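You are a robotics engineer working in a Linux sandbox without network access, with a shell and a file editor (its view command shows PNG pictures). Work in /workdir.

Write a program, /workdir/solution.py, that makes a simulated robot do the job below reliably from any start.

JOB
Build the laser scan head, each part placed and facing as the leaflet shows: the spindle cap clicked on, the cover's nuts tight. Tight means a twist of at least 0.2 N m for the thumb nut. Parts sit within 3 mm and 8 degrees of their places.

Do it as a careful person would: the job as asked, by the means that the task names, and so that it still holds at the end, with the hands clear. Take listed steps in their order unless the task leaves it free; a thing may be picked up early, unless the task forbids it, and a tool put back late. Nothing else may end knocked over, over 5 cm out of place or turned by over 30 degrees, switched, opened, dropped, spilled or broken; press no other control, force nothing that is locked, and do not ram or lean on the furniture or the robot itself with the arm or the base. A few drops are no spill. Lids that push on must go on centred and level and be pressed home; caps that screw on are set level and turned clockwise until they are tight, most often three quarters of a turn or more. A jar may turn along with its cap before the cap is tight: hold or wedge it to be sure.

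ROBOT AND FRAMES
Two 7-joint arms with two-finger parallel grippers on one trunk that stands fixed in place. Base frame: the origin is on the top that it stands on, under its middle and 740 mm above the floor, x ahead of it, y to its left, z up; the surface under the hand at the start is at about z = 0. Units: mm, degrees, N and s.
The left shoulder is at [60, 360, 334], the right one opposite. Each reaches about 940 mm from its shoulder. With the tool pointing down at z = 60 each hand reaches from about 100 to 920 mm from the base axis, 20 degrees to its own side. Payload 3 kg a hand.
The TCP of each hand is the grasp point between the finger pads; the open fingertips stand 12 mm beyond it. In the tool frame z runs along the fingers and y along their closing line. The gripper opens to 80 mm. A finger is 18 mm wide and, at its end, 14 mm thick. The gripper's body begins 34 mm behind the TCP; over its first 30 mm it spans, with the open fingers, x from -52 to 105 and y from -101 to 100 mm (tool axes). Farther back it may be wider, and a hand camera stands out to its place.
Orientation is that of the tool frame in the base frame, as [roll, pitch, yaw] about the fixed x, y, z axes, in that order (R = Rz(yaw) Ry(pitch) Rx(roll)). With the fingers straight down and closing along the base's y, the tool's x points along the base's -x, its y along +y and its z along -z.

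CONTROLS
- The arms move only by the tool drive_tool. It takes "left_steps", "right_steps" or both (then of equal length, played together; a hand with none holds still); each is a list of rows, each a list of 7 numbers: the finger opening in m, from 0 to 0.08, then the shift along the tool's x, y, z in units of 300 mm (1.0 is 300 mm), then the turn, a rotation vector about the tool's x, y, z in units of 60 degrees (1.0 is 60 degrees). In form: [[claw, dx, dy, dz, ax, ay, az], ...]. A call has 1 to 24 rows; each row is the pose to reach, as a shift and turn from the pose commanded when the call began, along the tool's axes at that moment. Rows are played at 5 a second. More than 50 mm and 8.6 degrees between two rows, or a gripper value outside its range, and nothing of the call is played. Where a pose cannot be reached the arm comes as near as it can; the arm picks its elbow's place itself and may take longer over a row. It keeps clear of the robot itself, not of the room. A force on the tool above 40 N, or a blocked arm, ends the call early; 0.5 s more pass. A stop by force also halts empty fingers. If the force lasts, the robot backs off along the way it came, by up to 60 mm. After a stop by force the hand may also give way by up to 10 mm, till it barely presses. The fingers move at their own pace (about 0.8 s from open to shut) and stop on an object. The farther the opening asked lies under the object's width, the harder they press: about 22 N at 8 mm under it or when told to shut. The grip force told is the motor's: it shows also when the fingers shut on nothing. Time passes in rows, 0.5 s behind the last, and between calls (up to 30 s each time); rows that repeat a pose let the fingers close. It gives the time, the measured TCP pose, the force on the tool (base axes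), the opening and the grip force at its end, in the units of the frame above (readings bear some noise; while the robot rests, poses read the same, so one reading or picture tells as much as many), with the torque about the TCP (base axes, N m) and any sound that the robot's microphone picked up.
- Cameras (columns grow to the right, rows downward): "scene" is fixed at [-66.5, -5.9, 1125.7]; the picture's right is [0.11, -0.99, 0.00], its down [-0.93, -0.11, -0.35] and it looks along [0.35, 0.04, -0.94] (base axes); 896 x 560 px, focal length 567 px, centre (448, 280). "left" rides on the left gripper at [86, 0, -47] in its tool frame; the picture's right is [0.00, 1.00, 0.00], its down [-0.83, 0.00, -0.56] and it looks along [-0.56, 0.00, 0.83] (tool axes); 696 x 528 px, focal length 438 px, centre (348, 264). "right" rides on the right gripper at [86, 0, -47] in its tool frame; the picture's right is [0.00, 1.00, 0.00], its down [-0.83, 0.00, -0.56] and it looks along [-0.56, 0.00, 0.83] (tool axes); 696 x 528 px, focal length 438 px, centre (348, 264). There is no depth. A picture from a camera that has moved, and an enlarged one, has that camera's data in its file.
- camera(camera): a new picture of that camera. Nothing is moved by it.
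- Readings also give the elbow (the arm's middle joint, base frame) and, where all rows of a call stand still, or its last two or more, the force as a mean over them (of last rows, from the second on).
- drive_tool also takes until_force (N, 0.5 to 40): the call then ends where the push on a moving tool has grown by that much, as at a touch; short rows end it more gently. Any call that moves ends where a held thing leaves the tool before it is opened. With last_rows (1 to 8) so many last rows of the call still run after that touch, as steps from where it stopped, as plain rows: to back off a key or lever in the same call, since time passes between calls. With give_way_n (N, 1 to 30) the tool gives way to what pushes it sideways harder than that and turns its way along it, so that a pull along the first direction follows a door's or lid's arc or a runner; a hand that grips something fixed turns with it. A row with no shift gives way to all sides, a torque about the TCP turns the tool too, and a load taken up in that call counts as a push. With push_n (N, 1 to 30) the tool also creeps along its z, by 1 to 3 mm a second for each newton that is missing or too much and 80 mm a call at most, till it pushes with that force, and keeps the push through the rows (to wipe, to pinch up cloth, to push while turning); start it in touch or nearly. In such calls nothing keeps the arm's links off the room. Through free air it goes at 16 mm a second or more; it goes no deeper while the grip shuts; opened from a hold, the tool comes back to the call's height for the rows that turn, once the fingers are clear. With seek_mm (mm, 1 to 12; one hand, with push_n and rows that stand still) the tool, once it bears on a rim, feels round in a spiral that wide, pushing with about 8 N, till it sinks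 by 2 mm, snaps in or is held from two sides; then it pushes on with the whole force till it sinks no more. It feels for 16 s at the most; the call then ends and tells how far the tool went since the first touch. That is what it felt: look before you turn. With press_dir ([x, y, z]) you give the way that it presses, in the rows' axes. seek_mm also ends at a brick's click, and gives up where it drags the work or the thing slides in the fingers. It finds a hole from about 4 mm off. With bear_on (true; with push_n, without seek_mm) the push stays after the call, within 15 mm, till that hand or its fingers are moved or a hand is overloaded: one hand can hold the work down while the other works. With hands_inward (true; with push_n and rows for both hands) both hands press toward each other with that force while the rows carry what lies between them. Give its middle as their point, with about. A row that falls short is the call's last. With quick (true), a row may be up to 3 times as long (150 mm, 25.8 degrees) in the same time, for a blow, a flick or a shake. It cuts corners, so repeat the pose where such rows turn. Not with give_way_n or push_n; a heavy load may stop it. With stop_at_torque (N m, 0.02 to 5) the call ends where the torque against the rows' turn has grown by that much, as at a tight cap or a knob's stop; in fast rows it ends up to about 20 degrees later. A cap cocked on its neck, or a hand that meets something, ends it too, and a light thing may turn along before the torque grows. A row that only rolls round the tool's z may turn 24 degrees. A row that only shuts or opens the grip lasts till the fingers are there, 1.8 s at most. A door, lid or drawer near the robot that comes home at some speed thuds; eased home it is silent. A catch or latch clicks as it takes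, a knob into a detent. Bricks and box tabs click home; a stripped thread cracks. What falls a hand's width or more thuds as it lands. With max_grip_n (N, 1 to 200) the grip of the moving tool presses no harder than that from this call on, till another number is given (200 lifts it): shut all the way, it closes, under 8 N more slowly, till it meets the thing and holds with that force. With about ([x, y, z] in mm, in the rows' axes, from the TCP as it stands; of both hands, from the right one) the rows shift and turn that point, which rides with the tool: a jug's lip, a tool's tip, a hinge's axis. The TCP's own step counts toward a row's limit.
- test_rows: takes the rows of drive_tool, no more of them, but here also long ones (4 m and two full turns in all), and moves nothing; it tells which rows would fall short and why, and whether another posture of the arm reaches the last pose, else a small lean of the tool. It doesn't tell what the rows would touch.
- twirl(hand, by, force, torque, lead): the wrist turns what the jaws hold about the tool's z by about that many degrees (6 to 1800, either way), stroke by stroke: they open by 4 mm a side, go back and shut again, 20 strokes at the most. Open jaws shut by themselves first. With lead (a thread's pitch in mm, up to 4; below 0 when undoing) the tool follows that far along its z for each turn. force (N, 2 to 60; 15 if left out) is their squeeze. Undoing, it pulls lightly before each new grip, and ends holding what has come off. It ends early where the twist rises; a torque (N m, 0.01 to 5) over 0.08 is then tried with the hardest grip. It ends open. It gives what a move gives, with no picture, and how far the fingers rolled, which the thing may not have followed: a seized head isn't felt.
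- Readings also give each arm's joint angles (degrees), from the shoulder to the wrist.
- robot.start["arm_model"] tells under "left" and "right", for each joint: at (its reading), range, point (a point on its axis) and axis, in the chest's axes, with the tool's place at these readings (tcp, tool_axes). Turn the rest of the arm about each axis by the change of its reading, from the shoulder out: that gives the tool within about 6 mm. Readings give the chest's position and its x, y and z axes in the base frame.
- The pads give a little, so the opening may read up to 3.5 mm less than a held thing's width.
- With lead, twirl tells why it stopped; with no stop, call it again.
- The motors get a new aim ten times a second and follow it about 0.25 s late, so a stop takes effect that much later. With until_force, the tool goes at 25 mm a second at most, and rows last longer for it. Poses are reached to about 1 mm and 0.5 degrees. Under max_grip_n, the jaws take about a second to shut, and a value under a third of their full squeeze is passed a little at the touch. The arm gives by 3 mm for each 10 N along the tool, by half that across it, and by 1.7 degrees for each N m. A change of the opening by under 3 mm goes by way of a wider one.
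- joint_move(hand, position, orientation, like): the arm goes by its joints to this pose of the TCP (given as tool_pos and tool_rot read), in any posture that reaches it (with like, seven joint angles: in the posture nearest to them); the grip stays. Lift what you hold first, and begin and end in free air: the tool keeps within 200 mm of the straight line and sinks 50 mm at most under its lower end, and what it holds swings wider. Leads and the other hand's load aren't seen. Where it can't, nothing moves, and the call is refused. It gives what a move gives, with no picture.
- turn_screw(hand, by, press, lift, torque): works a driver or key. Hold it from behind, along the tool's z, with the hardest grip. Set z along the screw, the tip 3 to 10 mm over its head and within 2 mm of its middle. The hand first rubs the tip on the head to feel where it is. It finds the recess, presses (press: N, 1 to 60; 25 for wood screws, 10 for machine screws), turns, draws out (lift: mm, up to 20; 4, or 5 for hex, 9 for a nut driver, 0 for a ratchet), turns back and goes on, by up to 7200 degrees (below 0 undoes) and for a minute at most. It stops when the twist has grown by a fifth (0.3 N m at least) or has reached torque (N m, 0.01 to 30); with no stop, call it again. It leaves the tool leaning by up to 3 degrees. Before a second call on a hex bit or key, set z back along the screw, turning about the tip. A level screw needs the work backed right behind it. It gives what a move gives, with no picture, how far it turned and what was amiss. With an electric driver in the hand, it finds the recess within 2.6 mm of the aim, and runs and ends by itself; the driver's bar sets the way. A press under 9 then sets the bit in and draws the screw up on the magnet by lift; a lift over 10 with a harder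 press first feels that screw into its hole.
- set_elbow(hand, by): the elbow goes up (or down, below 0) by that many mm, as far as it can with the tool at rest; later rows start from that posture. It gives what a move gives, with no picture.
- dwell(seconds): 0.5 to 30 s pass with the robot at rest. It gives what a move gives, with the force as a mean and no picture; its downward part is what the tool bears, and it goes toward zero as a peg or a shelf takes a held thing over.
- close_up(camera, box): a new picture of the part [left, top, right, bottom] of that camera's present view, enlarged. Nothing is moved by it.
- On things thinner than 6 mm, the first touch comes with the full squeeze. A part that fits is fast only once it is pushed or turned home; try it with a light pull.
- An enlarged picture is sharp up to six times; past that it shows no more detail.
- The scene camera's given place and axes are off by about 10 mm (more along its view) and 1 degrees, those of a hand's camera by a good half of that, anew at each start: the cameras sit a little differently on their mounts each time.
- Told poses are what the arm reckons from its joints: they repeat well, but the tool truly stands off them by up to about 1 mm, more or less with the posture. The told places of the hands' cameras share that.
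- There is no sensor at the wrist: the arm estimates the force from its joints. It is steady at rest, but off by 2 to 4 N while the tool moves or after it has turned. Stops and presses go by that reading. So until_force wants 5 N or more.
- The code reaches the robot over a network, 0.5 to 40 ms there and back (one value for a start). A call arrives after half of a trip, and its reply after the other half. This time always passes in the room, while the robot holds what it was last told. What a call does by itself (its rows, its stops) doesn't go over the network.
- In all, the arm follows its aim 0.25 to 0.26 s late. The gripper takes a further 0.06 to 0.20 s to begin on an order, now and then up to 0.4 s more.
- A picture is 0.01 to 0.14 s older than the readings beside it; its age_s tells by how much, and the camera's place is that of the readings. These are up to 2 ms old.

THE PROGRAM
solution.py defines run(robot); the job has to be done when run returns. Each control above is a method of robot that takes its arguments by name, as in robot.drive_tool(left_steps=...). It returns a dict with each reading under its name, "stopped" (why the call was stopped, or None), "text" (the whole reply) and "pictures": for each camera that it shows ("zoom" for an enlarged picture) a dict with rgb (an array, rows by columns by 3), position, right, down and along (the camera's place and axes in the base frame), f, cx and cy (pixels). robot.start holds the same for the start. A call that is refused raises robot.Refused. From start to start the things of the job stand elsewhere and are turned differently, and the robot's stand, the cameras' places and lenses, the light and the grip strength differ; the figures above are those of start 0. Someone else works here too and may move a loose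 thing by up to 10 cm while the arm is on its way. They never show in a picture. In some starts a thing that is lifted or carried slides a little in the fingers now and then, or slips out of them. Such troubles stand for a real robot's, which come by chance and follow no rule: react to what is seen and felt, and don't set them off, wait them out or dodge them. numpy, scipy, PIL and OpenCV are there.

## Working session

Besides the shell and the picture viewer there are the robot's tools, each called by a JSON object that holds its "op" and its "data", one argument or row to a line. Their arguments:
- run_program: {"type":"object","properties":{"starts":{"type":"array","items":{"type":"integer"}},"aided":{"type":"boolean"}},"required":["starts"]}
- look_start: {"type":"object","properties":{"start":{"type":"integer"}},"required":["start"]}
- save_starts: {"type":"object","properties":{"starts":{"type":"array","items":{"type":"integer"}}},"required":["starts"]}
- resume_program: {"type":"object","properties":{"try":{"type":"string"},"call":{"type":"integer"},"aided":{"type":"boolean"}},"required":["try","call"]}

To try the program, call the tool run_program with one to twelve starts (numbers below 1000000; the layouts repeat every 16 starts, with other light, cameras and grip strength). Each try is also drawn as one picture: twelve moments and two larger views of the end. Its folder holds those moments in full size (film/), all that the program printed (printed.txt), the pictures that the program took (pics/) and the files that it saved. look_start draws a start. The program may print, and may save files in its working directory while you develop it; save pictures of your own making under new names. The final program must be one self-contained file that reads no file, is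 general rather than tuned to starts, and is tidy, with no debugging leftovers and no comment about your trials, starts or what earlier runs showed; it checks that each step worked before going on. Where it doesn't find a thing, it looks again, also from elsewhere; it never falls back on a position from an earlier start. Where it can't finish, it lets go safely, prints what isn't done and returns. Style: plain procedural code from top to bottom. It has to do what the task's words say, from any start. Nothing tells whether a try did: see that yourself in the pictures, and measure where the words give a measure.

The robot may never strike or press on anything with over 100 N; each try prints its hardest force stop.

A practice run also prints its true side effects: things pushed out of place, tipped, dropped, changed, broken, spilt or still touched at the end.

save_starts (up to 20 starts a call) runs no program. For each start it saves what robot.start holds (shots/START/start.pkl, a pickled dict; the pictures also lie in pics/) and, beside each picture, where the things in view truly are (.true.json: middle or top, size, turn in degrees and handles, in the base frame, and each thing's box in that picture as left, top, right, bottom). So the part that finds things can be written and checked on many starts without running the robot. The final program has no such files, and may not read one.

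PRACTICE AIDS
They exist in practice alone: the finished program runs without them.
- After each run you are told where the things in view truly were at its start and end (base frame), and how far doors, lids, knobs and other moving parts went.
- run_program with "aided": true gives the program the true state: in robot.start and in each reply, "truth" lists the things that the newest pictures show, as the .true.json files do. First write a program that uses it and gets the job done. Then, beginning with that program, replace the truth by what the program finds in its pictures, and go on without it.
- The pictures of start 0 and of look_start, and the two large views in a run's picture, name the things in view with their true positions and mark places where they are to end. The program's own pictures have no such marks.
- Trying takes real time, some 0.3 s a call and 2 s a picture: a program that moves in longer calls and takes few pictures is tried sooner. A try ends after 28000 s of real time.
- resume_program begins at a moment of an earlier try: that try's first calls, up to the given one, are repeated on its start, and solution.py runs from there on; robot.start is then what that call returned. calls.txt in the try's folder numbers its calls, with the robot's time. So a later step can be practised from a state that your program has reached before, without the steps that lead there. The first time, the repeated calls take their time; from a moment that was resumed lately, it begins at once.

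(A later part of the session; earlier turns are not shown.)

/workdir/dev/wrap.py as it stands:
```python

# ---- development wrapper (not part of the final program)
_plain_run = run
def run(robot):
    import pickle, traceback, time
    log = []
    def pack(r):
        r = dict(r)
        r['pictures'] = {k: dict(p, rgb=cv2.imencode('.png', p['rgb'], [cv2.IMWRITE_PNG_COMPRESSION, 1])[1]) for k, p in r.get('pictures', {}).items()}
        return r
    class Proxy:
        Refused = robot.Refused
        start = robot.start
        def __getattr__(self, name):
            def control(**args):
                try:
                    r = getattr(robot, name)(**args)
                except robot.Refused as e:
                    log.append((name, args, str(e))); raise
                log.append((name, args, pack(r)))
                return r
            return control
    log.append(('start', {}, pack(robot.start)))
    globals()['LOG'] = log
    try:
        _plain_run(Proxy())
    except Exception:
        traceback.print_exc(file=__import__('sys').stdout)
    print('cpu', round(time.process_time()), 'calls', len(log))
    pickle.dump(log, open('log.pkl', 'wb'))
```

```bash
cd /workdir && ls && ls src dev runs && wc -l src/*.py && cat build.sh && ls runs/012_start5 runs/012_start5/pics
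```

```text
build.sh
dev
notes.txt
pics
runs
shots
solution.py
src
start0
tools_montage.py
view
dev:
colours.npy
colours.py
devlib.py
dims.py
kin0.py
lib.py
mk_mounts.py
mounts.pkl
notes.py
plan0.py
survey_mounts.pkl
survey_run.py
t1.py
t2.py
t3.py
t_big.py
t_find.py
t_plan.py
wrap.py
x_hand.py
xlib.py

runs:
002_start1
003_start2
004_start4
005_start8
006_start7
007_start1
008_start8
009_start0
009_start1
009_start11
009_start12
009_start13
009_start14
009_start2
009_start3
009_start4
009_start5
009_start7
009_start9
010_start5
011_start5
012_start5

src:
00_head.py
10_shapes.py
15_things.py
20_edges.py
30_arm.py
40_motion.py
45_views.py
50_search.py
60_survey.py
70_handling.py
90_run.py
   78 src/00_head.py
   71 src/10_shapes.py
  107 src/15_things.py
   86 src/20_edges.py
  111 src/30_arm.py
  219 src/40_motion.py
   72 src/45_views.py
  126 src/50_search.py
  171 src/60_survey.py
  155 src/70_handling.py
   31 src/90_run.py
 1227 total
#!/bin/bash
# ./build.sh [dev|final] [extra file]
cd /workdir
if [ "$1" = final ]; then cat src/*.py | grep -v '# DEV$' > solution.py; else cat src/*.py dev/notes.py $2 dev/wrap.py > solution.py; fi
python -c "import ast;ast.parse(open('solution.py').read())" && wc -l solution.py
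runs/012_start5:
calls.txt
film
film.png
log.pkl
notes.txt
pics
printed.txt
solution.py

runs/012_start5/pics:
075_right.json
075_right.png
076_zoom.json
076_zoom.png
077_zoom.json
077_zoom.png
078_zoom.json
078_zoom.png
079_zoom.json
079_zoom.png
081_zoom.json
081_zoom.png
082_zoom.json
082_zoom.png
083_zoom.json
083_zoom.png
084_zoom.json
084_zoom.png
088_zoom.json
088_zoom.png
089_zoom.json
089_zoom.png
090_zoom.json
090_zoom.png
091_zoom.json
091_zoom.png
093_zoom.json
093_zoom.png
094_zoom.json
094_zoom.png
095_zoom.json
095_zoom.png
096_zoom.json
096_zoom.png
099_zoom.json
099_zoom.png
100_zoom.json
100_zoom.png
101_zoom.json
101_zoom.png
102_zoom.json
102_zoom.png
```

```bash
cd /workdir && cat src/00_head.py src/10_shapes.py src/15_things.py
```

```text
"""Builds the laser scan head with two arms, guided by the hand cameras.

Lengths are in mm and angles in degrees. A pose is a 4x4 matrix; where nothing else is said, it is
given in the robot's base frame.
"""
import cv2
import numpy as np
from scipy import fft, ndimage
from scipy.optimize import least_squares
from scipy.spatial import ConvexHull, cKDTree
from scipy.spatial.transform import Rotation

HANDS = ("left", "right")


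# ---------------------------------------------------------------- poses

def pose(position=(0, 0, 0), rotation=None):
    matrix = np.eye(4)
    matrix[:3, 3] = position
    if rotation is not None:
        matrix[:3, :3] = rotation
    return matrix


def shift(x=0.0, y=0.0, z=0.0):
    return pose((x, y, z))


def turn(x=0.0, y=0.0, z=0.0):
    """The pose that turns about this rotation vector."""
    return pose(rotation=cv2.Rodrigues(np.radians([float(x), float(y), float(z)]))[0])


def nudge(numbers):
    """The pose of a shift (three numbers) and a turn (three more)."""
    return shift(*numbers[:3]) @ turn(*numbers[3:])


def inverse(matrix):
    return pose(-matrix[:3, :3].T @ matrix[:3, 3], matrix[:3, :3].T)


def apply(matrix, points):
    return np.asarray(points) @ matrix[:3, :3].T + matrix[:3, 3]


def turn_vector(matrix):
    return Rotation.from_matrix(matrix[:3, :3]).as_rotvec(degrees=True)


def gap(a, b):
    """How far two poses lie apart: (mm, degrees)."""
    return np.linalg.norm(a[:3, 3] - b[:3, 3]), np.linalg.norm(turn_vector(inverse(a) @ b))


def blend(a, b, share):
    between = inverse(a) @ b
    return a @ shift(*between[:3, 3] * share) @ turn(*turn_vector(between) * share)


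def yaw_of(matrix):
    return np.degrees(np.arctan2(matrix[1, 0], matrix[0, 0]))


def tilt_of(matrix):
    return np.degrees(np.arccos(np.clip(matrix[2, 2], -1, 1)))


def downward(position, yaw, lean=0.0):
    """A tool pose with the fingers down and its x toward yaw; a lean above 0 raises the camera's side."""
    return shift(*position) @ turn(z=yaw) @ turn(x=180) @ turn(y=lean)


def unit(vectors):
    vectors = np.asarray(vectors, float)
    return vectors / np.maximum(np.linalg.norm(vectors, axis=-1, keepdims=True), 1e-12)

# ---------------------------------------------------------------- shapes

BLACK, WHITE, RED, BRASS, GREY, MIRROR = range(6)


def box(x, y, z):
    return np.array([(a, b, c) for a in x for b in y for c in z], float)


def ring(radius, count=24, start=0.0):
    angles = np.radians(start + np.arange(count) * 360 / count)
    return radius * np.c_[np.cos(angles), np.sin(angles)]


def prism(outline, levels, axis=2):
    """Corners of an outline that is drawn out along an axis; the outline lies in the two other axes."""
    return np.vstack([np.insert(np.array(outline, float), axis, level, 1) for level in levels])


def build(solids, spacing=2.0):
    """A model of a thing from convex solids (corners, colour): planes, points on edges, points on faces."""
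    planes, starts, edges, skin = [], [], [], []
    for corners, colour in solids:
        hull = ConvexHull(corners)
        starts.append(sum(map(len, planes)))
        planes.append(np.unique(hull.equations.round(5) + 0.0, axis=0))
        for face, (simplex, neighbours) in enumerate(zip(hull.simplices, hull.neighbors)):
            normal = hull.equations[face, :3]
            a, b, c = corners[simplex]
            count = np.linalg.norm(np.cross(b - a, c - a)) / 2 / (1.6 * spacing) ** 2
            for k in range(int(count + (face * 0.618) % 1)):
                u, v = (0.5 + (k + face) * 0.7549) % 1, (0.5 + (k + face) * 0.5698) % 1
                u, v = (1 - u, 1 - v) if u + v > 1 else (u, v)
                skin.append((*(a + u * (b - a) + v * (c - a)), *normal, colour))
            for k, other in enumerate(neighbours):
                beside = hull.equations[other, :3]
                a, b = corners[np.delete(simplex, k)]
                length = np.linalg.norm(b - a)
                if other > face and normal @ beside < 0.9999 and length > 0.6:
                    count = max(1, round(length / spacing))
                    for share in (np.arange(count) + 0.5) / count:
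                        edges.append((*(a + share * (b - a)), *(b - a) / length, *normal, *beside, length / count, colour))
    edges, skin = np.array(edges), np.array(skin)
    corners = np.vstack([c for c, _ in solids])
    return {"planes": np.vstack(planes), "starts": np.array(starts), "corners": corners, "solids": [c for c, _ in solids],
            "points": edges[:, :3], "tangents": edges[:, 3:6], "faces": edges[:, 6:12].reshape(-1, 2, 3),
            "lengths": edges[:, 12], "colours": edges[:, 13].astype(int),
            "skin": skin[:, :3], "skin normals": skin[:, 3:6], "skin colours": skin[:, 6].astype(int),
            "patch": (1.6 * spacing) ** 2, "middle": (corners.min(0) + corners.max(0)) / 2, "radius": np.linalg.norm(np.ptp(corners, axis=0)) / 2}


def hidden(model, points, eye):
    """Which points the model hides from the eye; all in the model's frame."""
    rays = unit(eye - points).astype(np.float32)
    planes = model["planes"].astype(np.float32)
    outside = points.astype(np.float32) @ planes[:, :3].T + planes[:, 3] + 0.02
    rate = rays @ planes[:, :3].T
    with np.errstate(divide="ignore", invalid="ignore"):
        reach = -outside / rate
    enter = np.maximum.reduceat(np.where(rate < 0, reach, 0), model["starts"], 1)
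    leave = np.minimum.reduceat(np.where(rate >= 0, reach, 1e6), model["starts"], 1)
    return (leave > np.maximum(enter, 0)).any(1)


def shown_edges(model, eye):
    """Indices of the edge points that the eye sees: sharp edges, and blunt ones where they are the outline."""
    facing = np.einsum("nk,nfk->nf", unit(eye - model["points"]), model["faces"]) > 0.0
    sharp = (model["faces"][:, 0] * model["faces"][:, 1]).sum(1) < 0.8
    shown = np.flatnonzero((facing.sum(1) == 1) | (sharp & facing.all(1)))
    return shown[~hidden(model, model["points"][shown], eye)]

# ---------------------------------------------------------------- the things of the job

PLATE_TOP, RIM_TOP, HUB_TOP, SPINDLE_TOP, POST_TOP, STUD_TOP = 14, 22, 32, 57, 62, 72
POLYGON_HEIGHT, COVER_THICKNESS, STUD_X = 14, 4, 128
SPINDLE = (80, -36)

# Middle of each pocket on the chassis and half the footprint of its part. Parts face along the chassis' x.
POCKETS = {"laser module": (-88, 50, 20, 13), "corner mirror": (90, 50, 13, 13), "collimator lens": (-32, 50, 7, 16),
           "slit plate": (6, 50, 7, 16), "beam shaper": (44, 50, 7, 16), "scan lens": (12, -36, 8, 28),
           "sloped mirror": (-42, -36, 11, 25), "beam sensor": (-94, -50, 9, 11)}


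def block(half_x, half_y, height):
    return box((-half_x, half_x), (-half_y, half_y), (1, height))


def pocket_walls(x, y, half_x, half_y):
    section = [(0.4, PLATE_TOP), (0.4, RIM_TOP - 1.3), (1.6, RIM_TOP), (4.4, RIM_TOP), (4.4, PLATE_TOP)]
    signs = [(1, 1), (-1, 1), (-1, -1), (1, -1)]
    return [(np.array([(x + a * (half_x + out), y + b * (half_y + out), z) for a, b in pair for out, z in section]), GREY)
            for pair in zip(signs, signs[1:] + signs[:1])]


def chassis_solids():
    solids = [(box((-139.7, 139.7), (-84.7, 84.7), (2.8, PLATE_TOP)), WHITE)]
    for pocket in POCKETS.values():
        solids += pocket_walls(*pocket)
    for x in (-STUD_X, STUD_X):
        solids += [(prism(ring(5.5, 6, 30) + (x, y), (PLATE_TOP, POST_TOP)), BRASS) for y in (-73, 0, 73)]
        solids.append((np.vstack([prism(ring(2.9, 12) + (x, 0), (POST_TOP, STUD_TOP - 1.5)),
                                  prism(ring(2, 12) + (x, 0), (STUD_TOP,))]), WHITE))
    return solids + [(prism(ring(17.9) + SPINDLE, (PLATE_TOP, 27.8)), BLACK),
                     (prism(ring(11) + SPINDLE, (27.8, HUB_TOP)), BLACK),
                     (np.vstack([prism(ring(4, 12) + SPINDLE, (HUB_TOP, 51)), prism(ring(1.5, 12) + SPINDLE, (SPINDLE_TOP,))]), WHITE)]


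def part_solids():
    arch = [(-16, 1), (16, 1)] + [(16 * np.cos(a), 25 + 16 * np.sin(a)) for a in np.linspace(0, np.pi, 13)]
    lens = [(side * (8 - 5 * y * y), 28 * y) for side in (-1, 1) for y in np.linspace(-1, 1, 11)]
    slope = [(x + out, 25 - x + out) for x in (-9.2, 9.2) for out in (0, 0.6)]
    return {
        "laser module": [(block(20, 13, 37), BLACK), (prism(ring(8) + (0, 25), (20, 29.6), 0), BRASS),
                         (prism([(-10, 15.7), (10, 15.7), (0, 33.7)], (-13.1, -13), 1), WHITE)]
        + [(box((x - 0.9, x + 0.9), (-13, 13), (37, 41)), BLACK) for x in -17 + 6.6 * np.arange(6)],
        "corner mirror": [(block(13, 13, 12), WHITE), (prism([(13, 13), (-13, 13), (13, -13)], (12, 40)), BLACK),
                          (apply(turn(z=45), box((-0.8, 0), (-15, 15), (13, 37))), MIRROR)],
        "collimator lens": [(prism(arch, (-7, 7), 0), BLACK), (prism(ring(11.1) + (0, 25), (-7.1, 7.1), 0), WHITE)],
        "slit plate": [(block(7, 16, 42), WHITE), (box((-7.1, 7.1), (-8.1, 8.1), (23.3, 26.6)), BLACK)],
        "beam shaper": [(block(7, 16, 36), RED), (box((-7.3, 7.3), (-11, 11), (20.1, 30.2)), WHITE)],
        "polygon mirror": [(prism(ring(27, 6, 30), (0, POLYGON_HEIGHT)), MIRROR),
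                           (prism(ring(4.35, 16), (-0.1, POLYGON_HEIGHT + 0.1)), BLACK)],
        "spindle cap": [(prism(ring(10), (0, 14)), RED), (prism(ring(4.3, 16), (-0.1, 0)), BLACK)],
        "scan lens": [(block(8, 28, 14), RED), (prism(lens, (14, 35)), WHITE)],
        "sloped mirror": [(prism([(-11, 1), (11, 1), (11, 14), (-11, 36)], (-25, 25), 1), BLACK),
                          (prism(slope, (-23, 23), 1), MIRROR)],
        "beam sensor": [(block(9, 11, 32), WHITE), (prism(ring(6) + (0, 24), (9, 14.6), 0), BLACK)],
        "clear cover": [(box((-39.3, 39.3), (-7.3, 7.3), (COVER_THICKNESS, 23.5)), BLACK)]
        + [(prism(ring(radius, 16) + (x, 0), (COVER_THICKNESS - 0.1, COVER_THICKNESS + lift)), colour)
           for x in (-STUD_X, STUD_X) for radius, lift, colour in ((7.3, 0, BLACK), (3.8, 0.1, MIRROR))],
        "thumb nut": [(prism(ring(13.3), (6, 18)), BLACK), (prism(ring(9.5), (0, 6)), BRASS),
                      (prism(ring(3.3, 16), (-0.1, 18.1)), BLACK)]}


MODELS = {kind: build(solids) for kind, solids in part_solids().items()}
MODELS["chassis"] = build(chassis_solids(), 3.0)
MODELS["leaflet"] = build([(prism([(-96, 2), (-92, 0), (42, 263), (38, 265)], (-210, 210), 0), WHITE)], 8.0)


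# Points all over each thing, to keep clear of. The cover's plate hardly shows in pictures, so its model lacks it.
BODIES = {kind: np.vstack([model["points"], model["skin"]]) for kind, model in MODELS.items()}
BODIES["clear cover"] = np.vstack([BODIES["clear cover"], box(np.linspace(-140, 140, 41), np.linspace(-85, 85, 25), (0, COVER_THICKNESS))])

# Where each part belongs on the chassis, in the leaflet's order.
HOMES = {kind: shift(*POCKETS[kind][:2], PLATE_TOP) for kind in ("laser module", "corner mirror", "collimator lens", "slit plate", "beam shaper")}
HOMES |= {"polygon mirror": shift(*SPINDLE, HUB_TOP), "spindle cap": shift(*SPINDLE, HUB_TOP + POLYGON_HEIGHT)}
HOMES |= {kind: shift(*POCKETS[kind][:2], PLATE_TOP) for kind in ("beam sensor", "sloped mirror", "scan lens")}
HOMES |= {"clear cover": shift(z=POST_TOP), "thumb nut 1": shift(STUD_X, 0, POST_TOP + COVER_THICKNESS),
          "thumb nut 2": shift(-STUD_X, 0, POST_TOP + COVER_THICKNESS)}

# How each part can be gripped from above: the place of the TCP, the direction of the tool's x, and the width.
GRIPS = {"laser module": [((1, 0, 30), 0, 26)], "corner mirror": [((6.2, 6.2, 30), 135, 19.2)],
         "collimator lens": [((0, 0, 28), 0, 32), ((0, 0, 29), 90, 14)], "slit plate": [((0, 0, 30), 0, 32), ((0, 0, 30), 90, 14)],
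         "beam shaper": [((0, 0, 29), 0, 32), ((0, 0, 29), 90, 14)], "polygon mirror": [((0, 0, 14.5), 90, 46.8)],
         "spindle cap": [((0, 0, 15), 0, 20)], "beam sensor": [((0, 0, 29), 0, 22)], "sloped mirror": [((-3, 0, 28), 0, 50)],
         "scan lens": [((0, 0, 29), 0, 56)], "clear cover": [((0, 0, 19), 0, 14.6)], "thumb nut": [((0, 0, 17), 0, 26.6)]}

# Into how many like views a thing falls when it is turned about its upright axis.
SYMMETRY = {"laser module": 1, "corner mirror": 1, "collimator lens": 2, "slit plate": 2, "beam shaper": 2, "polygon mirror": 6,
            "spindle cap": 16, "beam sensor": 1, "sloped mirror": 1, "scan lens": 2, "clear cover": 2, "thumb nut": 10, "chassis": 1}
SMALL_PARTS = [kind for kind in SYMMETRY if kind not in ("clear cover", "chassis")]


def kind_of(name):
    return name.rstrip(" 12")


def standing(kind, step):
    return [turn(z=yaw) for yaw in np.arange(0, 360 / SYMMETRY[kind], step)]


def like_poses(kind, placed):
    """The poses in which a thing looks as it does in this one."""
    return [placed @ turn(z=360 * k / SYMMETRY[kind]) for k in range(SYMMETRY[kind])]


def nearest_like(kind, placed, wanted):
    return min(like_poses(kind, placed), key=lambda like: gap(like, wanted)[1])
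```

```bash
cd /workdir && cat src/20_edges.py src/30_arm.py src/40_motion.py
```

```text
# ---------------------------------------------------------------- fitting models to the edges in pictures

def project(view, points):
    """Pixels of points that are given in the camera's frame."""
    return points[..., :2] / np.maximum(points[..., 2:], 1.0) * view["f"] + view["centre"]


def sample(image, pixels):
    flat = pixels.reshape(len(pixels), -1, 2).astype(np.float32)
    values = cv2.remap(image, flat, None, cv2.INTER_LINEAR, borderMode=cv2.BORDER_REPLICATE)
    return values.reshape(*pixels.shape[:-1], *image.shape[2:])


def edge_points(view, model, placed, screens=()):
    """The edge points of a model at this pose that show in the view, with their pixels and normals there.

    screens are (model, pose) of things that may hide it.
    """
    placed = inverse(view["camera"]) @ placed
    shown = shown_edges(model, inverse(placed)[:3, 3])
    points = apply(placed, model["points"][shown])
    pixels = project(view, points)
    height, width = view["image"].shape[:2]
    keep = (points[:, 2] > 20) & (pixels > 3).all(1) & (pixels < (width - 4, height - 4)).all(1)
    keep[keep] = view["clear"][pixels[keep, 1].astype(int), pixels[keep, 0].astype(int)] > 0
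    for screen, where in screens:
        if keep.any():
            back = inverse(where) @ view["camera"]
            keep[keep] = ~hidden(screen, apply(back, points[keep]), back[:3, 3])
    along = project(view, points + 0.1 * model["tangents"][shown] @ placed[:3, :3].T) - pixels
    keep &= np.linalg.norm(along, axis=1) > 0.02 * view["f"] / points[:, 2]
    along = unit(along[keep])
    return shown[keep], pixels[keep], np.c_[-along[:, 1], along[:, 0]]


def edges_across(view, pixels, normals, reach):
    """Up to three edges that cross each normal: their offsets from the pixel and their strengths (0 to 1)."""
    offsets = np.arange(-int(reach) - 3, int(reach) + 3.1, 0.5)
    along = np.c_[normals[:, 1], -normals[:, 0]]
    line = pixels[:, None] + offsets[:, None] * normals[:, None]
    profile = sum(sample(view["image"], line + side * along[:, None]) for side in (-1.5, 0, 1.5)) / 3
    step = np.linalg.norm(profile[:, 4:] - profile[:, :-4], axis=2)
    level = np.linalg.norm(profile[:, 2:-2], axis=2)
    before, here, after = step[:, :-2], step[:, 1:-1], step[:, 2:]
    contrast = np.where((here > before) & (here >= after), here / (view["noise"] + 0.04 * level[:, 1:-1]), 0)
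    best = np.argsort(-contrast, 1)[:, :3]
    before, here, after, contrast = (np.take_along_axis(a, best, 1) for a in (before, here, after, contrast))
    fine = 0.25 * (after - before) / np.maximum(2 * here - before - after, 1e-3)
    return offsets[3:-3][best] + np.clip(fine, -0.25, 0.25), contrast ** 2 / (contrast ** 2 + 4) * (contrast > 0.8)


def fit(model, views, start, spread, reaches, screens=(), pivot=None):
    """Moves a model from the pose start till it lies on the edges in the views.

    spread tells how far it may be expected to shift along and turn about the axes of the pose pivot (by default,
    its own), reaches how far to search (mm) in each round. Returns the pose, and the share of its edges that were found.
    """
    pivot = start if pivot is None else pivot
    spread, numbers = np.array(spread, float), np.zeros(6)

    def place(values):
        return pivot @ nudge(values) @ inverse(pivot) @ start

    for reach in reaches:
        found = []
        for view in views:
            shown, pixels, normals = edge_points(view, model, place(numbers), screens)
            if len(shown) > 3:
                points = [apply(inverse(view["camera"]) @ place(numbers + little), model["points"][shown]) for little in np.eye(6) / 100]
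                width = np.clip(reach * view["f"] / np.median(points[0][:, 2]), 1.5, 40)
                slopes = ((project(view, np.array(points)) - pixels) * normals).sum(2).T * 100
                found.append((slopes, *edges_across(view, pixels, normals, width), np.full(len(shown), width)))
        if not found:
            return start, 0.0
        slopes, offsets, strengths, widths = (np.concatenate(column) for column in zip(*found))
        change = np.zeros(6)
        for share in (0.6, 0.45, 0.35, 0.3, 0.3):
            misses = offsets - (slopes @ change)[:, None]
            blur = np.maximum(share * widths, 0.6)
            belief = strengths * np.exp(-0.5 * (misses / blur[:, None]) ** 2)
            weights = belief / (belief.sum(1, keepdims=True) + 0.15) / blur[:, None] ** 2 / 4
            firmness = slopes.T @ (slopes * weights.sum(1)[:, None]) + np.diag(spread ** -2.0)
            change += np.linalg.solve(firmness, slopes.T @ (weights * misses).sum(1) - (numbers + change) / spread ** 2)
        numbers = numbers + change
    near = np.abs(offsets - (slopes @ change)[:, None]) < np.maximum(1.0, 0.5 * widths[:, None])
    return place(numbers), float(np.minimum(1, 2 * (strengths * near).max(1)).sum() / (len(near) + 5))
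# ---------------------------------------------------------------- the arms' kinematics

# Balls that cover each link of an arm that stands straight up: link, x, y, z from the shoulder, radius.
ARM_BALLS = np.array([
    (0, 0, 0, -153, 60), (0, 0, -30, -75, 60), (0, 0, -70, 0, 62),
    (1, 0, 70, 0, 62), (1, 0, 30, 77, 60), (1, 0, 0, 147, 60),
    (2, 0, 0, 227, 60), (2, 40, 25, 277, 60), (2, 82, 55, 316, 58),
    (3, 82, -55, 316, 58), (3, 40, -25, 357, 60), (3, 0, 0, 412, 60),
    (4, 0, 0, 467, 60), (4, 0, 40, 527, 50), (4, 0, 80, 587, 36), (4, 0, 88, 647, 38), (4, 0, 80, 700, 50),
    (5, 0, 0, 700, 52), (5, -88, 0, 677, 50), (5, -88, 0, 732, 50),
    (6, -88, 0, 777, 48), (6, -33, 0, 787, 32), (6, -25, 0, 825, 18), (6, 7, 0, 848, 24),
    (6, -88, -74, 812, 32), (6, -88, 74, 812, 32), (6, -88, 0, 820, 36),
    (6, -88, -76, 848, 30), (6, -88, -38, 845, 32), (6, -88, 38, 845, 32), (6, -88, 76, 848, 30),
    (6, -88, -30, 895, 22), (6, -88, 30, 895, 22)], float)
BALL_LINK = ARM_BALLS[:, 0].astype(int)
BALL_RADIUS = ARM_BALLS[:, 4]
FOOT_BALLS = np.array([(0, 0, -270, 74), (0, 0, -215, 62), (-80, 0, -285, 80), (0, 45, -315, 45), (0, -45, -315, 45)], float)


def read_arm(start, hand):
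    model = start["arm_model"][hand]
    chest = pose(start["chest position"], np.array(start["chest axes"]).T)
    tool = pose(model["tcp"], Rotation.from_matrix(np.array(model["tool_axes"]).T).as_matrix())
    arm = {"at": np.array(model["at"]), "range": np.array(model["range"]), "tool": chest @ tool,
           "points": apply(chest, model["point"]), "axes": unit(np.array(model["axis"]) @ chest[:3, :3].T)}
    upright = link_motions(arm, np.zeros(7))[0]
    arm["tool"] = upright[6] @ arm["tool"]
    arm["points"] = np.array([apply(m, p) for m, p in zip(upright, arm["points"])])
    arm["axes"] = np.array([m[:3, :3] @ a for m, a in zip(upright, arm["axes"])])
    arm["at"] = np.zeros(7)
    arm["shoulder"] = arm["points"][1]
    arm["foot"] = FOOT_BALLS + [*arm["shoulder"], 0]
    return arm


def link_motions(arm, joints):
    """For rows of joint angles: how each of the seven links has moved from where the model has it."""
    angles = np.radians(np.atleast_2d(joints) - arm["at"])
    motion = np.tile(np.eye(4), (len(angles), 1, 1))
    motions = []
    for point, axis, angle in zip(arm["points"], arm["axes"], angles.T):
        cross = np.cross(np.eye(3), axis)
        step = np.tile(np.eye(4), (len(angles), 1, 1))
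        step[:, :3, :3] += np.sin(angle)[:, None, None] * cross + (1 - np.cos(angle))[:, None, None] * (cross @ cross)
        step[:, :3, 3] = point - step[:, :3, :3] @ point
        motion = motion @ step
        motions.append(motion)
    return np.stack(motions, 1)


def tool_poses(arm, joints):
    return link_motions(arm, joints)[:, 6] @ arm["tool"]


def ball_centres(arm, joints):
    motions = link_motions(arm, joints)[:, BALL_LINK]
    return np.einsum("nbij,bj->nbi", motions[..., :3, :3], ARM_BALLS[:, 1:4] + arm["shoulder"]) + motions[..., :3, 3]


def solve_joints(arm, targets, seeds, rounds=30):
    """Joint angles near the seeds that put the tool at the targets, and which of them got there."""
    joints = np.array(np.atleast_2d(seeds), float)
    low, high = arm["range"][:, 0] + 3, arm["range"][:, 1] - 3
    ease = np.array([1.0, 1.0, 0.5, 1.0, 0.5, 1.0, 1.0])
    targets = np.broadcast_to(targets, (len(joints), 4, 4))
    for _ in range(rounds):
        motions = link_motions(arm, joints)
        tool = motions[:, 6] @ arm["tool"]
        twist = Rotation.from_matrix(targets[:, :3, :3] @ tool[:, :3, :3].transpose(0, 2, 1)).as_rotvec()
        error = np.hstack([targets[:, :3, 3] - tool[:, :3, 3], 300 * twist])
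        miss = np.linalg.norm(error, axis=1)
        if miss.max() < 0.3:
            break
        axes = np.einsum("njab,jb->nja", motions[..., :3, :3], arm["axes"])
        points = np.einsum("njab,jb->nja", motions[..., :3, :3], arm["points"]) + motions[..., :3, 3]
        jacobian = np.concatenate([np.cross(axes, tool[:, None, :3, 3] - points), 300 * axes], 2)
        pull = np.einsum("nja,na->nj", jacobian, error)
        free = ease * ~(((joints <= low) & (pull < 0)) | ((joints >= high) & (pull > 0)))
        jacobian = jacobian * free[..., None]
        normal = jacobian.transpose(0, 2, 1) @ jacobian + 60 * np.eye(6)
        step = np.degrees(free * (jacobian @ np.linalg.solve(normal, error[..., None]))[..., 0])
        step /= np.maximum(1, np.abs(step).max(1, keepdims=True) / 25)
        joints = np.clip(joints + step, low, high)
    return joints, miss < 1.0


def postures(arm, target):
    """Joint angles that put the tool at the target, from plain ones to ones with a twisted wrist."""
    away = target[:3, 3] - 200 * target[:3, 2] - arm["shoulder"]
    bearing = np.degrees(np.arctan2(away[1], away[0]))
    reach = np.clip(np.hypot(away[0], away[1]), 250, 800)
    bend = [np.interp(reach, (250, 500, 800), column) for column in ((-10, 15, 70), (160, 130, 40), (25, 35, 65))]
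    sense = arm["axes"][0, 2]
    seeds = []
    for wrist in (0, 45, -45, 90, -90, 135, -135):
        for elbow in (0, 45, -45):
            roll = (yaw_of(target) - 180 - bearing) * -sense - wrist
            for lap in (-360, 0, 360):
                last = (roll + 225) % 360 - 225 + lap
                if arm["range"][6, 0] - 50 < last < arm["range"][6, 1] + 50:
                    seeds.append((bearing * sense - elbow, bend[0], elbow, bend[1], wrist, bend[2], last))
    joints, reached = solve_joints(arm, target, seeds)
    return joints[reached]


def strain(arm, joints):
    """How awkward postures are: twisted, or near a joint's end."""
    joints = np.atleast_2d(joints)
    room = np.minimum(joints - arm["range"][:, 0], arm["range"][:, 1] - joints)
    return (np.abs(joints[:, 2]) / 60) ** 2 + (np.abs(joints[:, 4]) / 70) ** 2 + (np.maximum(0, 1 - room / 14) ** 2).sum(1) * 4

# ---------------------------------------------------------------- moving the arms

POLE_BALLS = np.array([(0, 0, 25, 55), (60, 0, 75, 34), (20, 0, 80, 38), (-60, 0, 80, 45)]
                      + [(27 - 0.22 * z, 0, z, 26) for z in range(120, 900, 40)], float)
HAND_SOLIDS = [box((-36, 36), (-102, 102), (-110, -34)), box((-52, 105), (-32, 32), (-110, -34))]
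PARKED = np.array([0, -42, 0, 122, 0, 100, 0], float)


def other(hand):
    return HANDS[1 - HANDS.index(hand)]


def call(cell, control, **arguments):
    """Calls a control of the robot and keeps its readings."""
    reply = getattr(cell["robot"], control)(**arguments)
    if "left_tool_pos" in reply:
        cell["readings"] = reply
    return reply


def tool_pose(cell, hand):
    readings = cell["readings"]
    return pose(readings[hand + "_tool_pos"], Rotation.from_euler("xyz", readings[hand + "_tool_rot"], degrees=True).as_matrix())


def joints_now(cell, hand):
    return np.array(cell["readings"][hand + "_joint angles"], float)


def grip_width(cell, hand):
    return cell["readings"][hand + "_grip_width"]


def finger_solids(opening):
    """The two fingers in the tool's frame, each as its end and its root."""
    return [box((-10, 10), side * (opening / 2 + np.array([0, thickness])), levels)
            for side in (-1, 1) for thickness, levels in ((14.5, (-8, 12)), (26, (-34, -8)))]


def stand_solids(cell):
    """The feet of the arms and of the camera pole."""
    foot = np.vstack([prism(ring(76), (0, 15)), prism(ring(62), (140,)), box((-155, 12), (-99, 99), (0, 15))])
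    return [foot + (*arm["shoulder"][:2], 0) for arm in cell["arms"].values()] + [prism(ring(56), (0, 52))]


def obstacle_points(cell, without=None):
    """Points on the things that stand on the bench."""
    return np.vstack([cell["stand"]] + [apply(placed, BODIES[kind_of(name)]) for name, placed in cell["things"].items() if name != without])


def hand_clearance(points, tool, opening):
    """The least distance of the points from the gripper, and of the gripper from the bench."""
    points = apply(inverse(tool), points[np.linalg.norm(points - tool[:3, 3], axis=1) < 190])
    least = 50.0
    for corners in finger_solids(opening) + HAND_SOLIDS:
        outside = np.maximum(corners.min(0) - points, points - corners.max(0))
        least = min(least, np.linalg.norm(np.maximum(outside, 0), axis=1).min(initial=50))
    return min([least] + [apply(tool, corners)[:, 2].min() for corners in HAND_SOLIDS])


def arm_clearance(cell, hand, joints):
    """For rows of joint angles: the arm's least distance from the robot, the walls and the leaflet."""
    arm, twin = cell["arms"][hand], cell["arms"][other(hand)]
    centres = ball_centres(arm, joints)
    outer, inner, moving = BALL_LINK >= 4, BALL_LINK <= 1, BALL_LINK >= 2
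    least = (np.linalg.norm(centres[:, outer, None] - centres[:, None, inner], axis=3)
             - BALL_RADIUS[outer, None] - BALL_RADIUS[inner]).min((1, 2))
    centres, radii = centres[:, moving], BALL_RADIUS[moving]
    own = np.vstack([arm["foot"], twin["foot"], POLE_BALLS])
    beside = np.c_[ball_centres(twin, joints_now(cell, other(hand)))[0], BALL_RADIUS + 15]
    for balls in (own, beside):
        least = np.minimum(least, (np.linalg.norm(centres[:, :, None] - balls[:, :3], axis=3)
                                   - radii[:, None] - balls[:, 3]).min((1, 2)))
    for wall in cell["walls"]:
        least = np.minimum(least, (centres @ wall[:3] + wall[3] - radii).min(1))
    return np.minimum(least, (cell["leaflet space"].query(centres, distance_upper_bound=200)[0] - radii).min(1))


def way_clearance(cell, hand, joints, obstacles):
    """The same for an arm on its way, with the things on the bench and with what the hand holds."""
    arm = cell["arms"][hand]
    centres, radii = ball_centres(arm, joints)[:, BALL_LINK >= 4], BALL_RADIUS[BALL_LINK >= 4]
    least = np.minimum(arm_clearance(cell, hand, joints), (centres[..., 2] - radii).min(1))
    least = np.minimum(least, (obstacles.query(centres, distance_upper_bound=150)[0] - radii).min(1))
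    if cell["held"][hand]:
        name, hold = cell["held"][hand]
        tools = tool_poses(arm, joints)
        body = BODIES[kind_of(name)]
        load = apply(hold, body[::len(body) // 120 + 1])
        load = np.einsum("nij,pj->npi", tools[:, :3, :3], load) + tools[:, None, :3, 3]
        least = np.minimum(least, np.minimum(load_clearance(cell, hand, load, joints), load[..., 2].min(1)))
        least = np.minimum(least, obstacles.query(load, distance_upper_bound=100)[0].min(1))
    return least


def load_clearance(cell, hand, load, joints):
    """The least distance of each row of a load's points from the robot, the walls and the leaflet."""
    arm, twin = cell["arms"][hand], cell["arms"][other(hand)]
    inner = BALL_LINK <= 1
    least = (np.linalg.norm(load[:, :, None] - ball_centres(arm, joints)[:, None, inner], axis=3) - BALL_RADIUS[inner]).min((1, 2))
    balls = np.vstack([arm["foot"], twin["foot"], POLE_BALLS, np.c_[ball_centres(twin, joints_now(cell, other(hand)))[0], BALL_RADIUS]])
    least = np.minimum(least, (np.linalg.norm(load[:, :, None] - balls[:, :3], axis=3) - balls[:, 3]).min((1, 2)))
    for wall in cell["walls"]:
        least = np.minimum(least, (load @ wall[:3] + wall[3]).min(1))
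    return np.minimum(least, cell["leaflet space"].query(load, distance_upper_bound=100)[0].min(1))


def way_is_free(cell, hand, start, end, obstacles):
    """Whether the joints can run evenly from start to end; near its ends the way may be as tight as they are."""
    count = int(np.abs(end - start)[:6].max() / 2 + abs(end - start)[6] / 5) + 3
    clearance = way_clearance(cell, hand, np.linspace(start, end, count), obstacles)
    steps = np.arange(count)
    wanted = np.minimum(18, np.minimum(clearance[0] + np.maximum(steps - 6, 0), clearance[-1] + np.maximum(steps[::-1] - 6, 0)) - 3)
    return bool((clearance >= wanted).all())


def ways(cell, hand, goal):
    """Free ways to the goal posture as lists of postures, the most direct first."""
    arm, start = cell["arms"][hand], joints_now(cell, hand)
    obstacles = cKDTree(obstacle_points(cell))
    verdicts = {}

    def free(a, b):
        key = (a.tobytes(), b.tobytes())
        if key not in verdicts:
            verdicts[key] = way_is_free(cell, hand, a, b, obstacles)
        return verdicts[key]

    def aside(joints):
        tool = tool_poses(arm, joints)[0]
        outward = unit([*(tool[:2, 3] - arm["shoulder"][:2]), 0])
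        moves = [(0, 0, 50), (0, 0, 130), 70 * outward + (0, 0, 30), 150 * outward + (0, 0, 80), (0, 0, 130) - 90 * outward]
        found, reached = solve_joints(arm, np.array([shift(*move) @ tool for move in moves]), np.tile(joints, (len(moves), 1)))
        return list(found[reached])

    middle = (start + goal) / 2
    hubs = [np.array([first, second, 0, fourth, 0, 180 + second - fourth, roll])
            for first in (middle[0], 25) for second, fourth in ((-12, 138), (-30, 130)) for roll in (middle[6], start[6], goal[6])]
    leaving, arriving = [[]] + [[j] for j in aside(start)], [[]] + [[j] for j in aside(goal)]
    options = [[start, *a, *hub, *b, goal] for a in leaving for b in arriving for hub in [[]] + [[h] for h in hubs]]
    options.sort(key=lambda way: (np.abs(np.diff(way, axis=0)) * (1, 1, 1, 1, 0.6, 0.6, 0.3)).max(1).sum() + 25 * len(way))
    return (way for way in options if all(free(a, b) for a, b in zip(way, way[1:])))


def short_legs(arm, start, end):
    """Splits an even run of the joints into legs on each of which the tool keeps near a straight line."""
    path = tool_poses(arm, np.linspace(start, end, 13))[:, :3, 3]
    bow = np.linalg.norm(path - np.linspace(path[0], path[-1], 13), axis=1).max()
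    if bow < 90 and path[:, 2].min() > min(path[0, 2], path[-1, 2]) - 25:
        return [end]
    return short_legs(arm, start, (start + end) / 2) + short_legs(arm, (start + end) / 2, end)


def travel(cell, hand, goal, target=None):
    """Takes the arm to a posture by its joints. Tells whether it got there without a stop."""
    arm = cell["arms"][hand]
    refused = 0
    while refused < 6:
        way = next((way for k, way in enumerate(ways(cell, hand, goal)) if k >= refused), None)
        if way is None:
            return False
        legs = [leg for a, b in zip(way, way[1:]) for leg in short_legs(arm, a, b)]
        try:
            for leg in legs:
                aim = target if target is not None and leg is legs[-1] else tool_poses(arm, leg)[0]
                angles = Rotation.from_matrix(aim[:3, :3]).as_euler("xyz", degrees=True)
                if call(cell, "joint_move", hand=hand, position=aim[:3, 3].tolist(), orientation=angles.tolist(),
                        like=leg.tolist())["stopped"]:
                    return False
            return True
        except cell["robot"].Refused:
            refused += 1
    return False


def choose_posture(cell, hand, targets, margin=12):
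    """The best posture at the first target from which the tool can go on through the others: (cost, joints) or None."""
    arm = cell["arms"][hand]
    first = joints = postures(arm, targets[0])
    if not len(first):
        return None
    costs, clearance = strain(arm, joints), arm_clearance(cell, hand, joints)
    for target in targets[1:]:
        moved, reached = solve_joints(arm, target, joints)
        costs = np.maximum(costs, strain(arm, moved)) + np.where(reached, (np.abs(moved - joints).max(1) / 40) ** 2, np.inf)
        clearance, joints = np.minimum(clearance, arm_clearance(cell, hand, moved)), moved
    costs = costs + np.where(clearance > margin, (np.maximum(0, 45 - clearance) / 15) ** 2, np.inf)
    costs = costs + np.abs(first - joints_now(cell, hand)).max(1) / 600
    return (costs.min(), first[costs.argmin()]) if np.isfinite(costs.min()) else None


def reach(cell, hand, target):
    """Takes the tool to a pose in free air."""
    choice = choose_posture(cell, hand, [target])
    return choice is not None and travel(cell, hand, choice[1], target)


def park(cell, hand):
    if np.abs(joints_now(cell, hand) - PARKED)[:4].max() > 12:
        travel(cell, hand, np.r_[PARKED[:6], np.clip(joints_now(cell, hand)[6], -120, 60)])


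def rows_to(cell, hand, target, stride):
    move = inverse(tool_pose(cell, hand)) @ target
    count = int(max(np.linalg.norm(move[:3, 3]) / stride, np.linalg.norm(turn_vector(move)) / 7)) + 1
    count = min(count, 24)
    return [[cell["opening"][hand] / 1000, *(move[:3, 3] * k / count / 300).tolist(), *(turn_vector(move) * k / count / 60).tolist()]
            for k in range(1, count + 1)]


def glide(cell, hand, target, stride=25, **options):
    """Moves the tool along a straight line, by stride mm a row."""
    return call(cell, "drive_tool", **{hand + "_steps": rows_to(cell, hand, target, stride)}, **options)


def set_fingers(cell, hand, opening, **options):
    cell["opening"][hand] = float(np.clip(opening, 0, 80))
    return call(cell, "drive_tool", **{hand + "_steps": [[cell["opening"][hand] / 1000, 0, 0, 0, 0, 0, 0]]}, **options)
```

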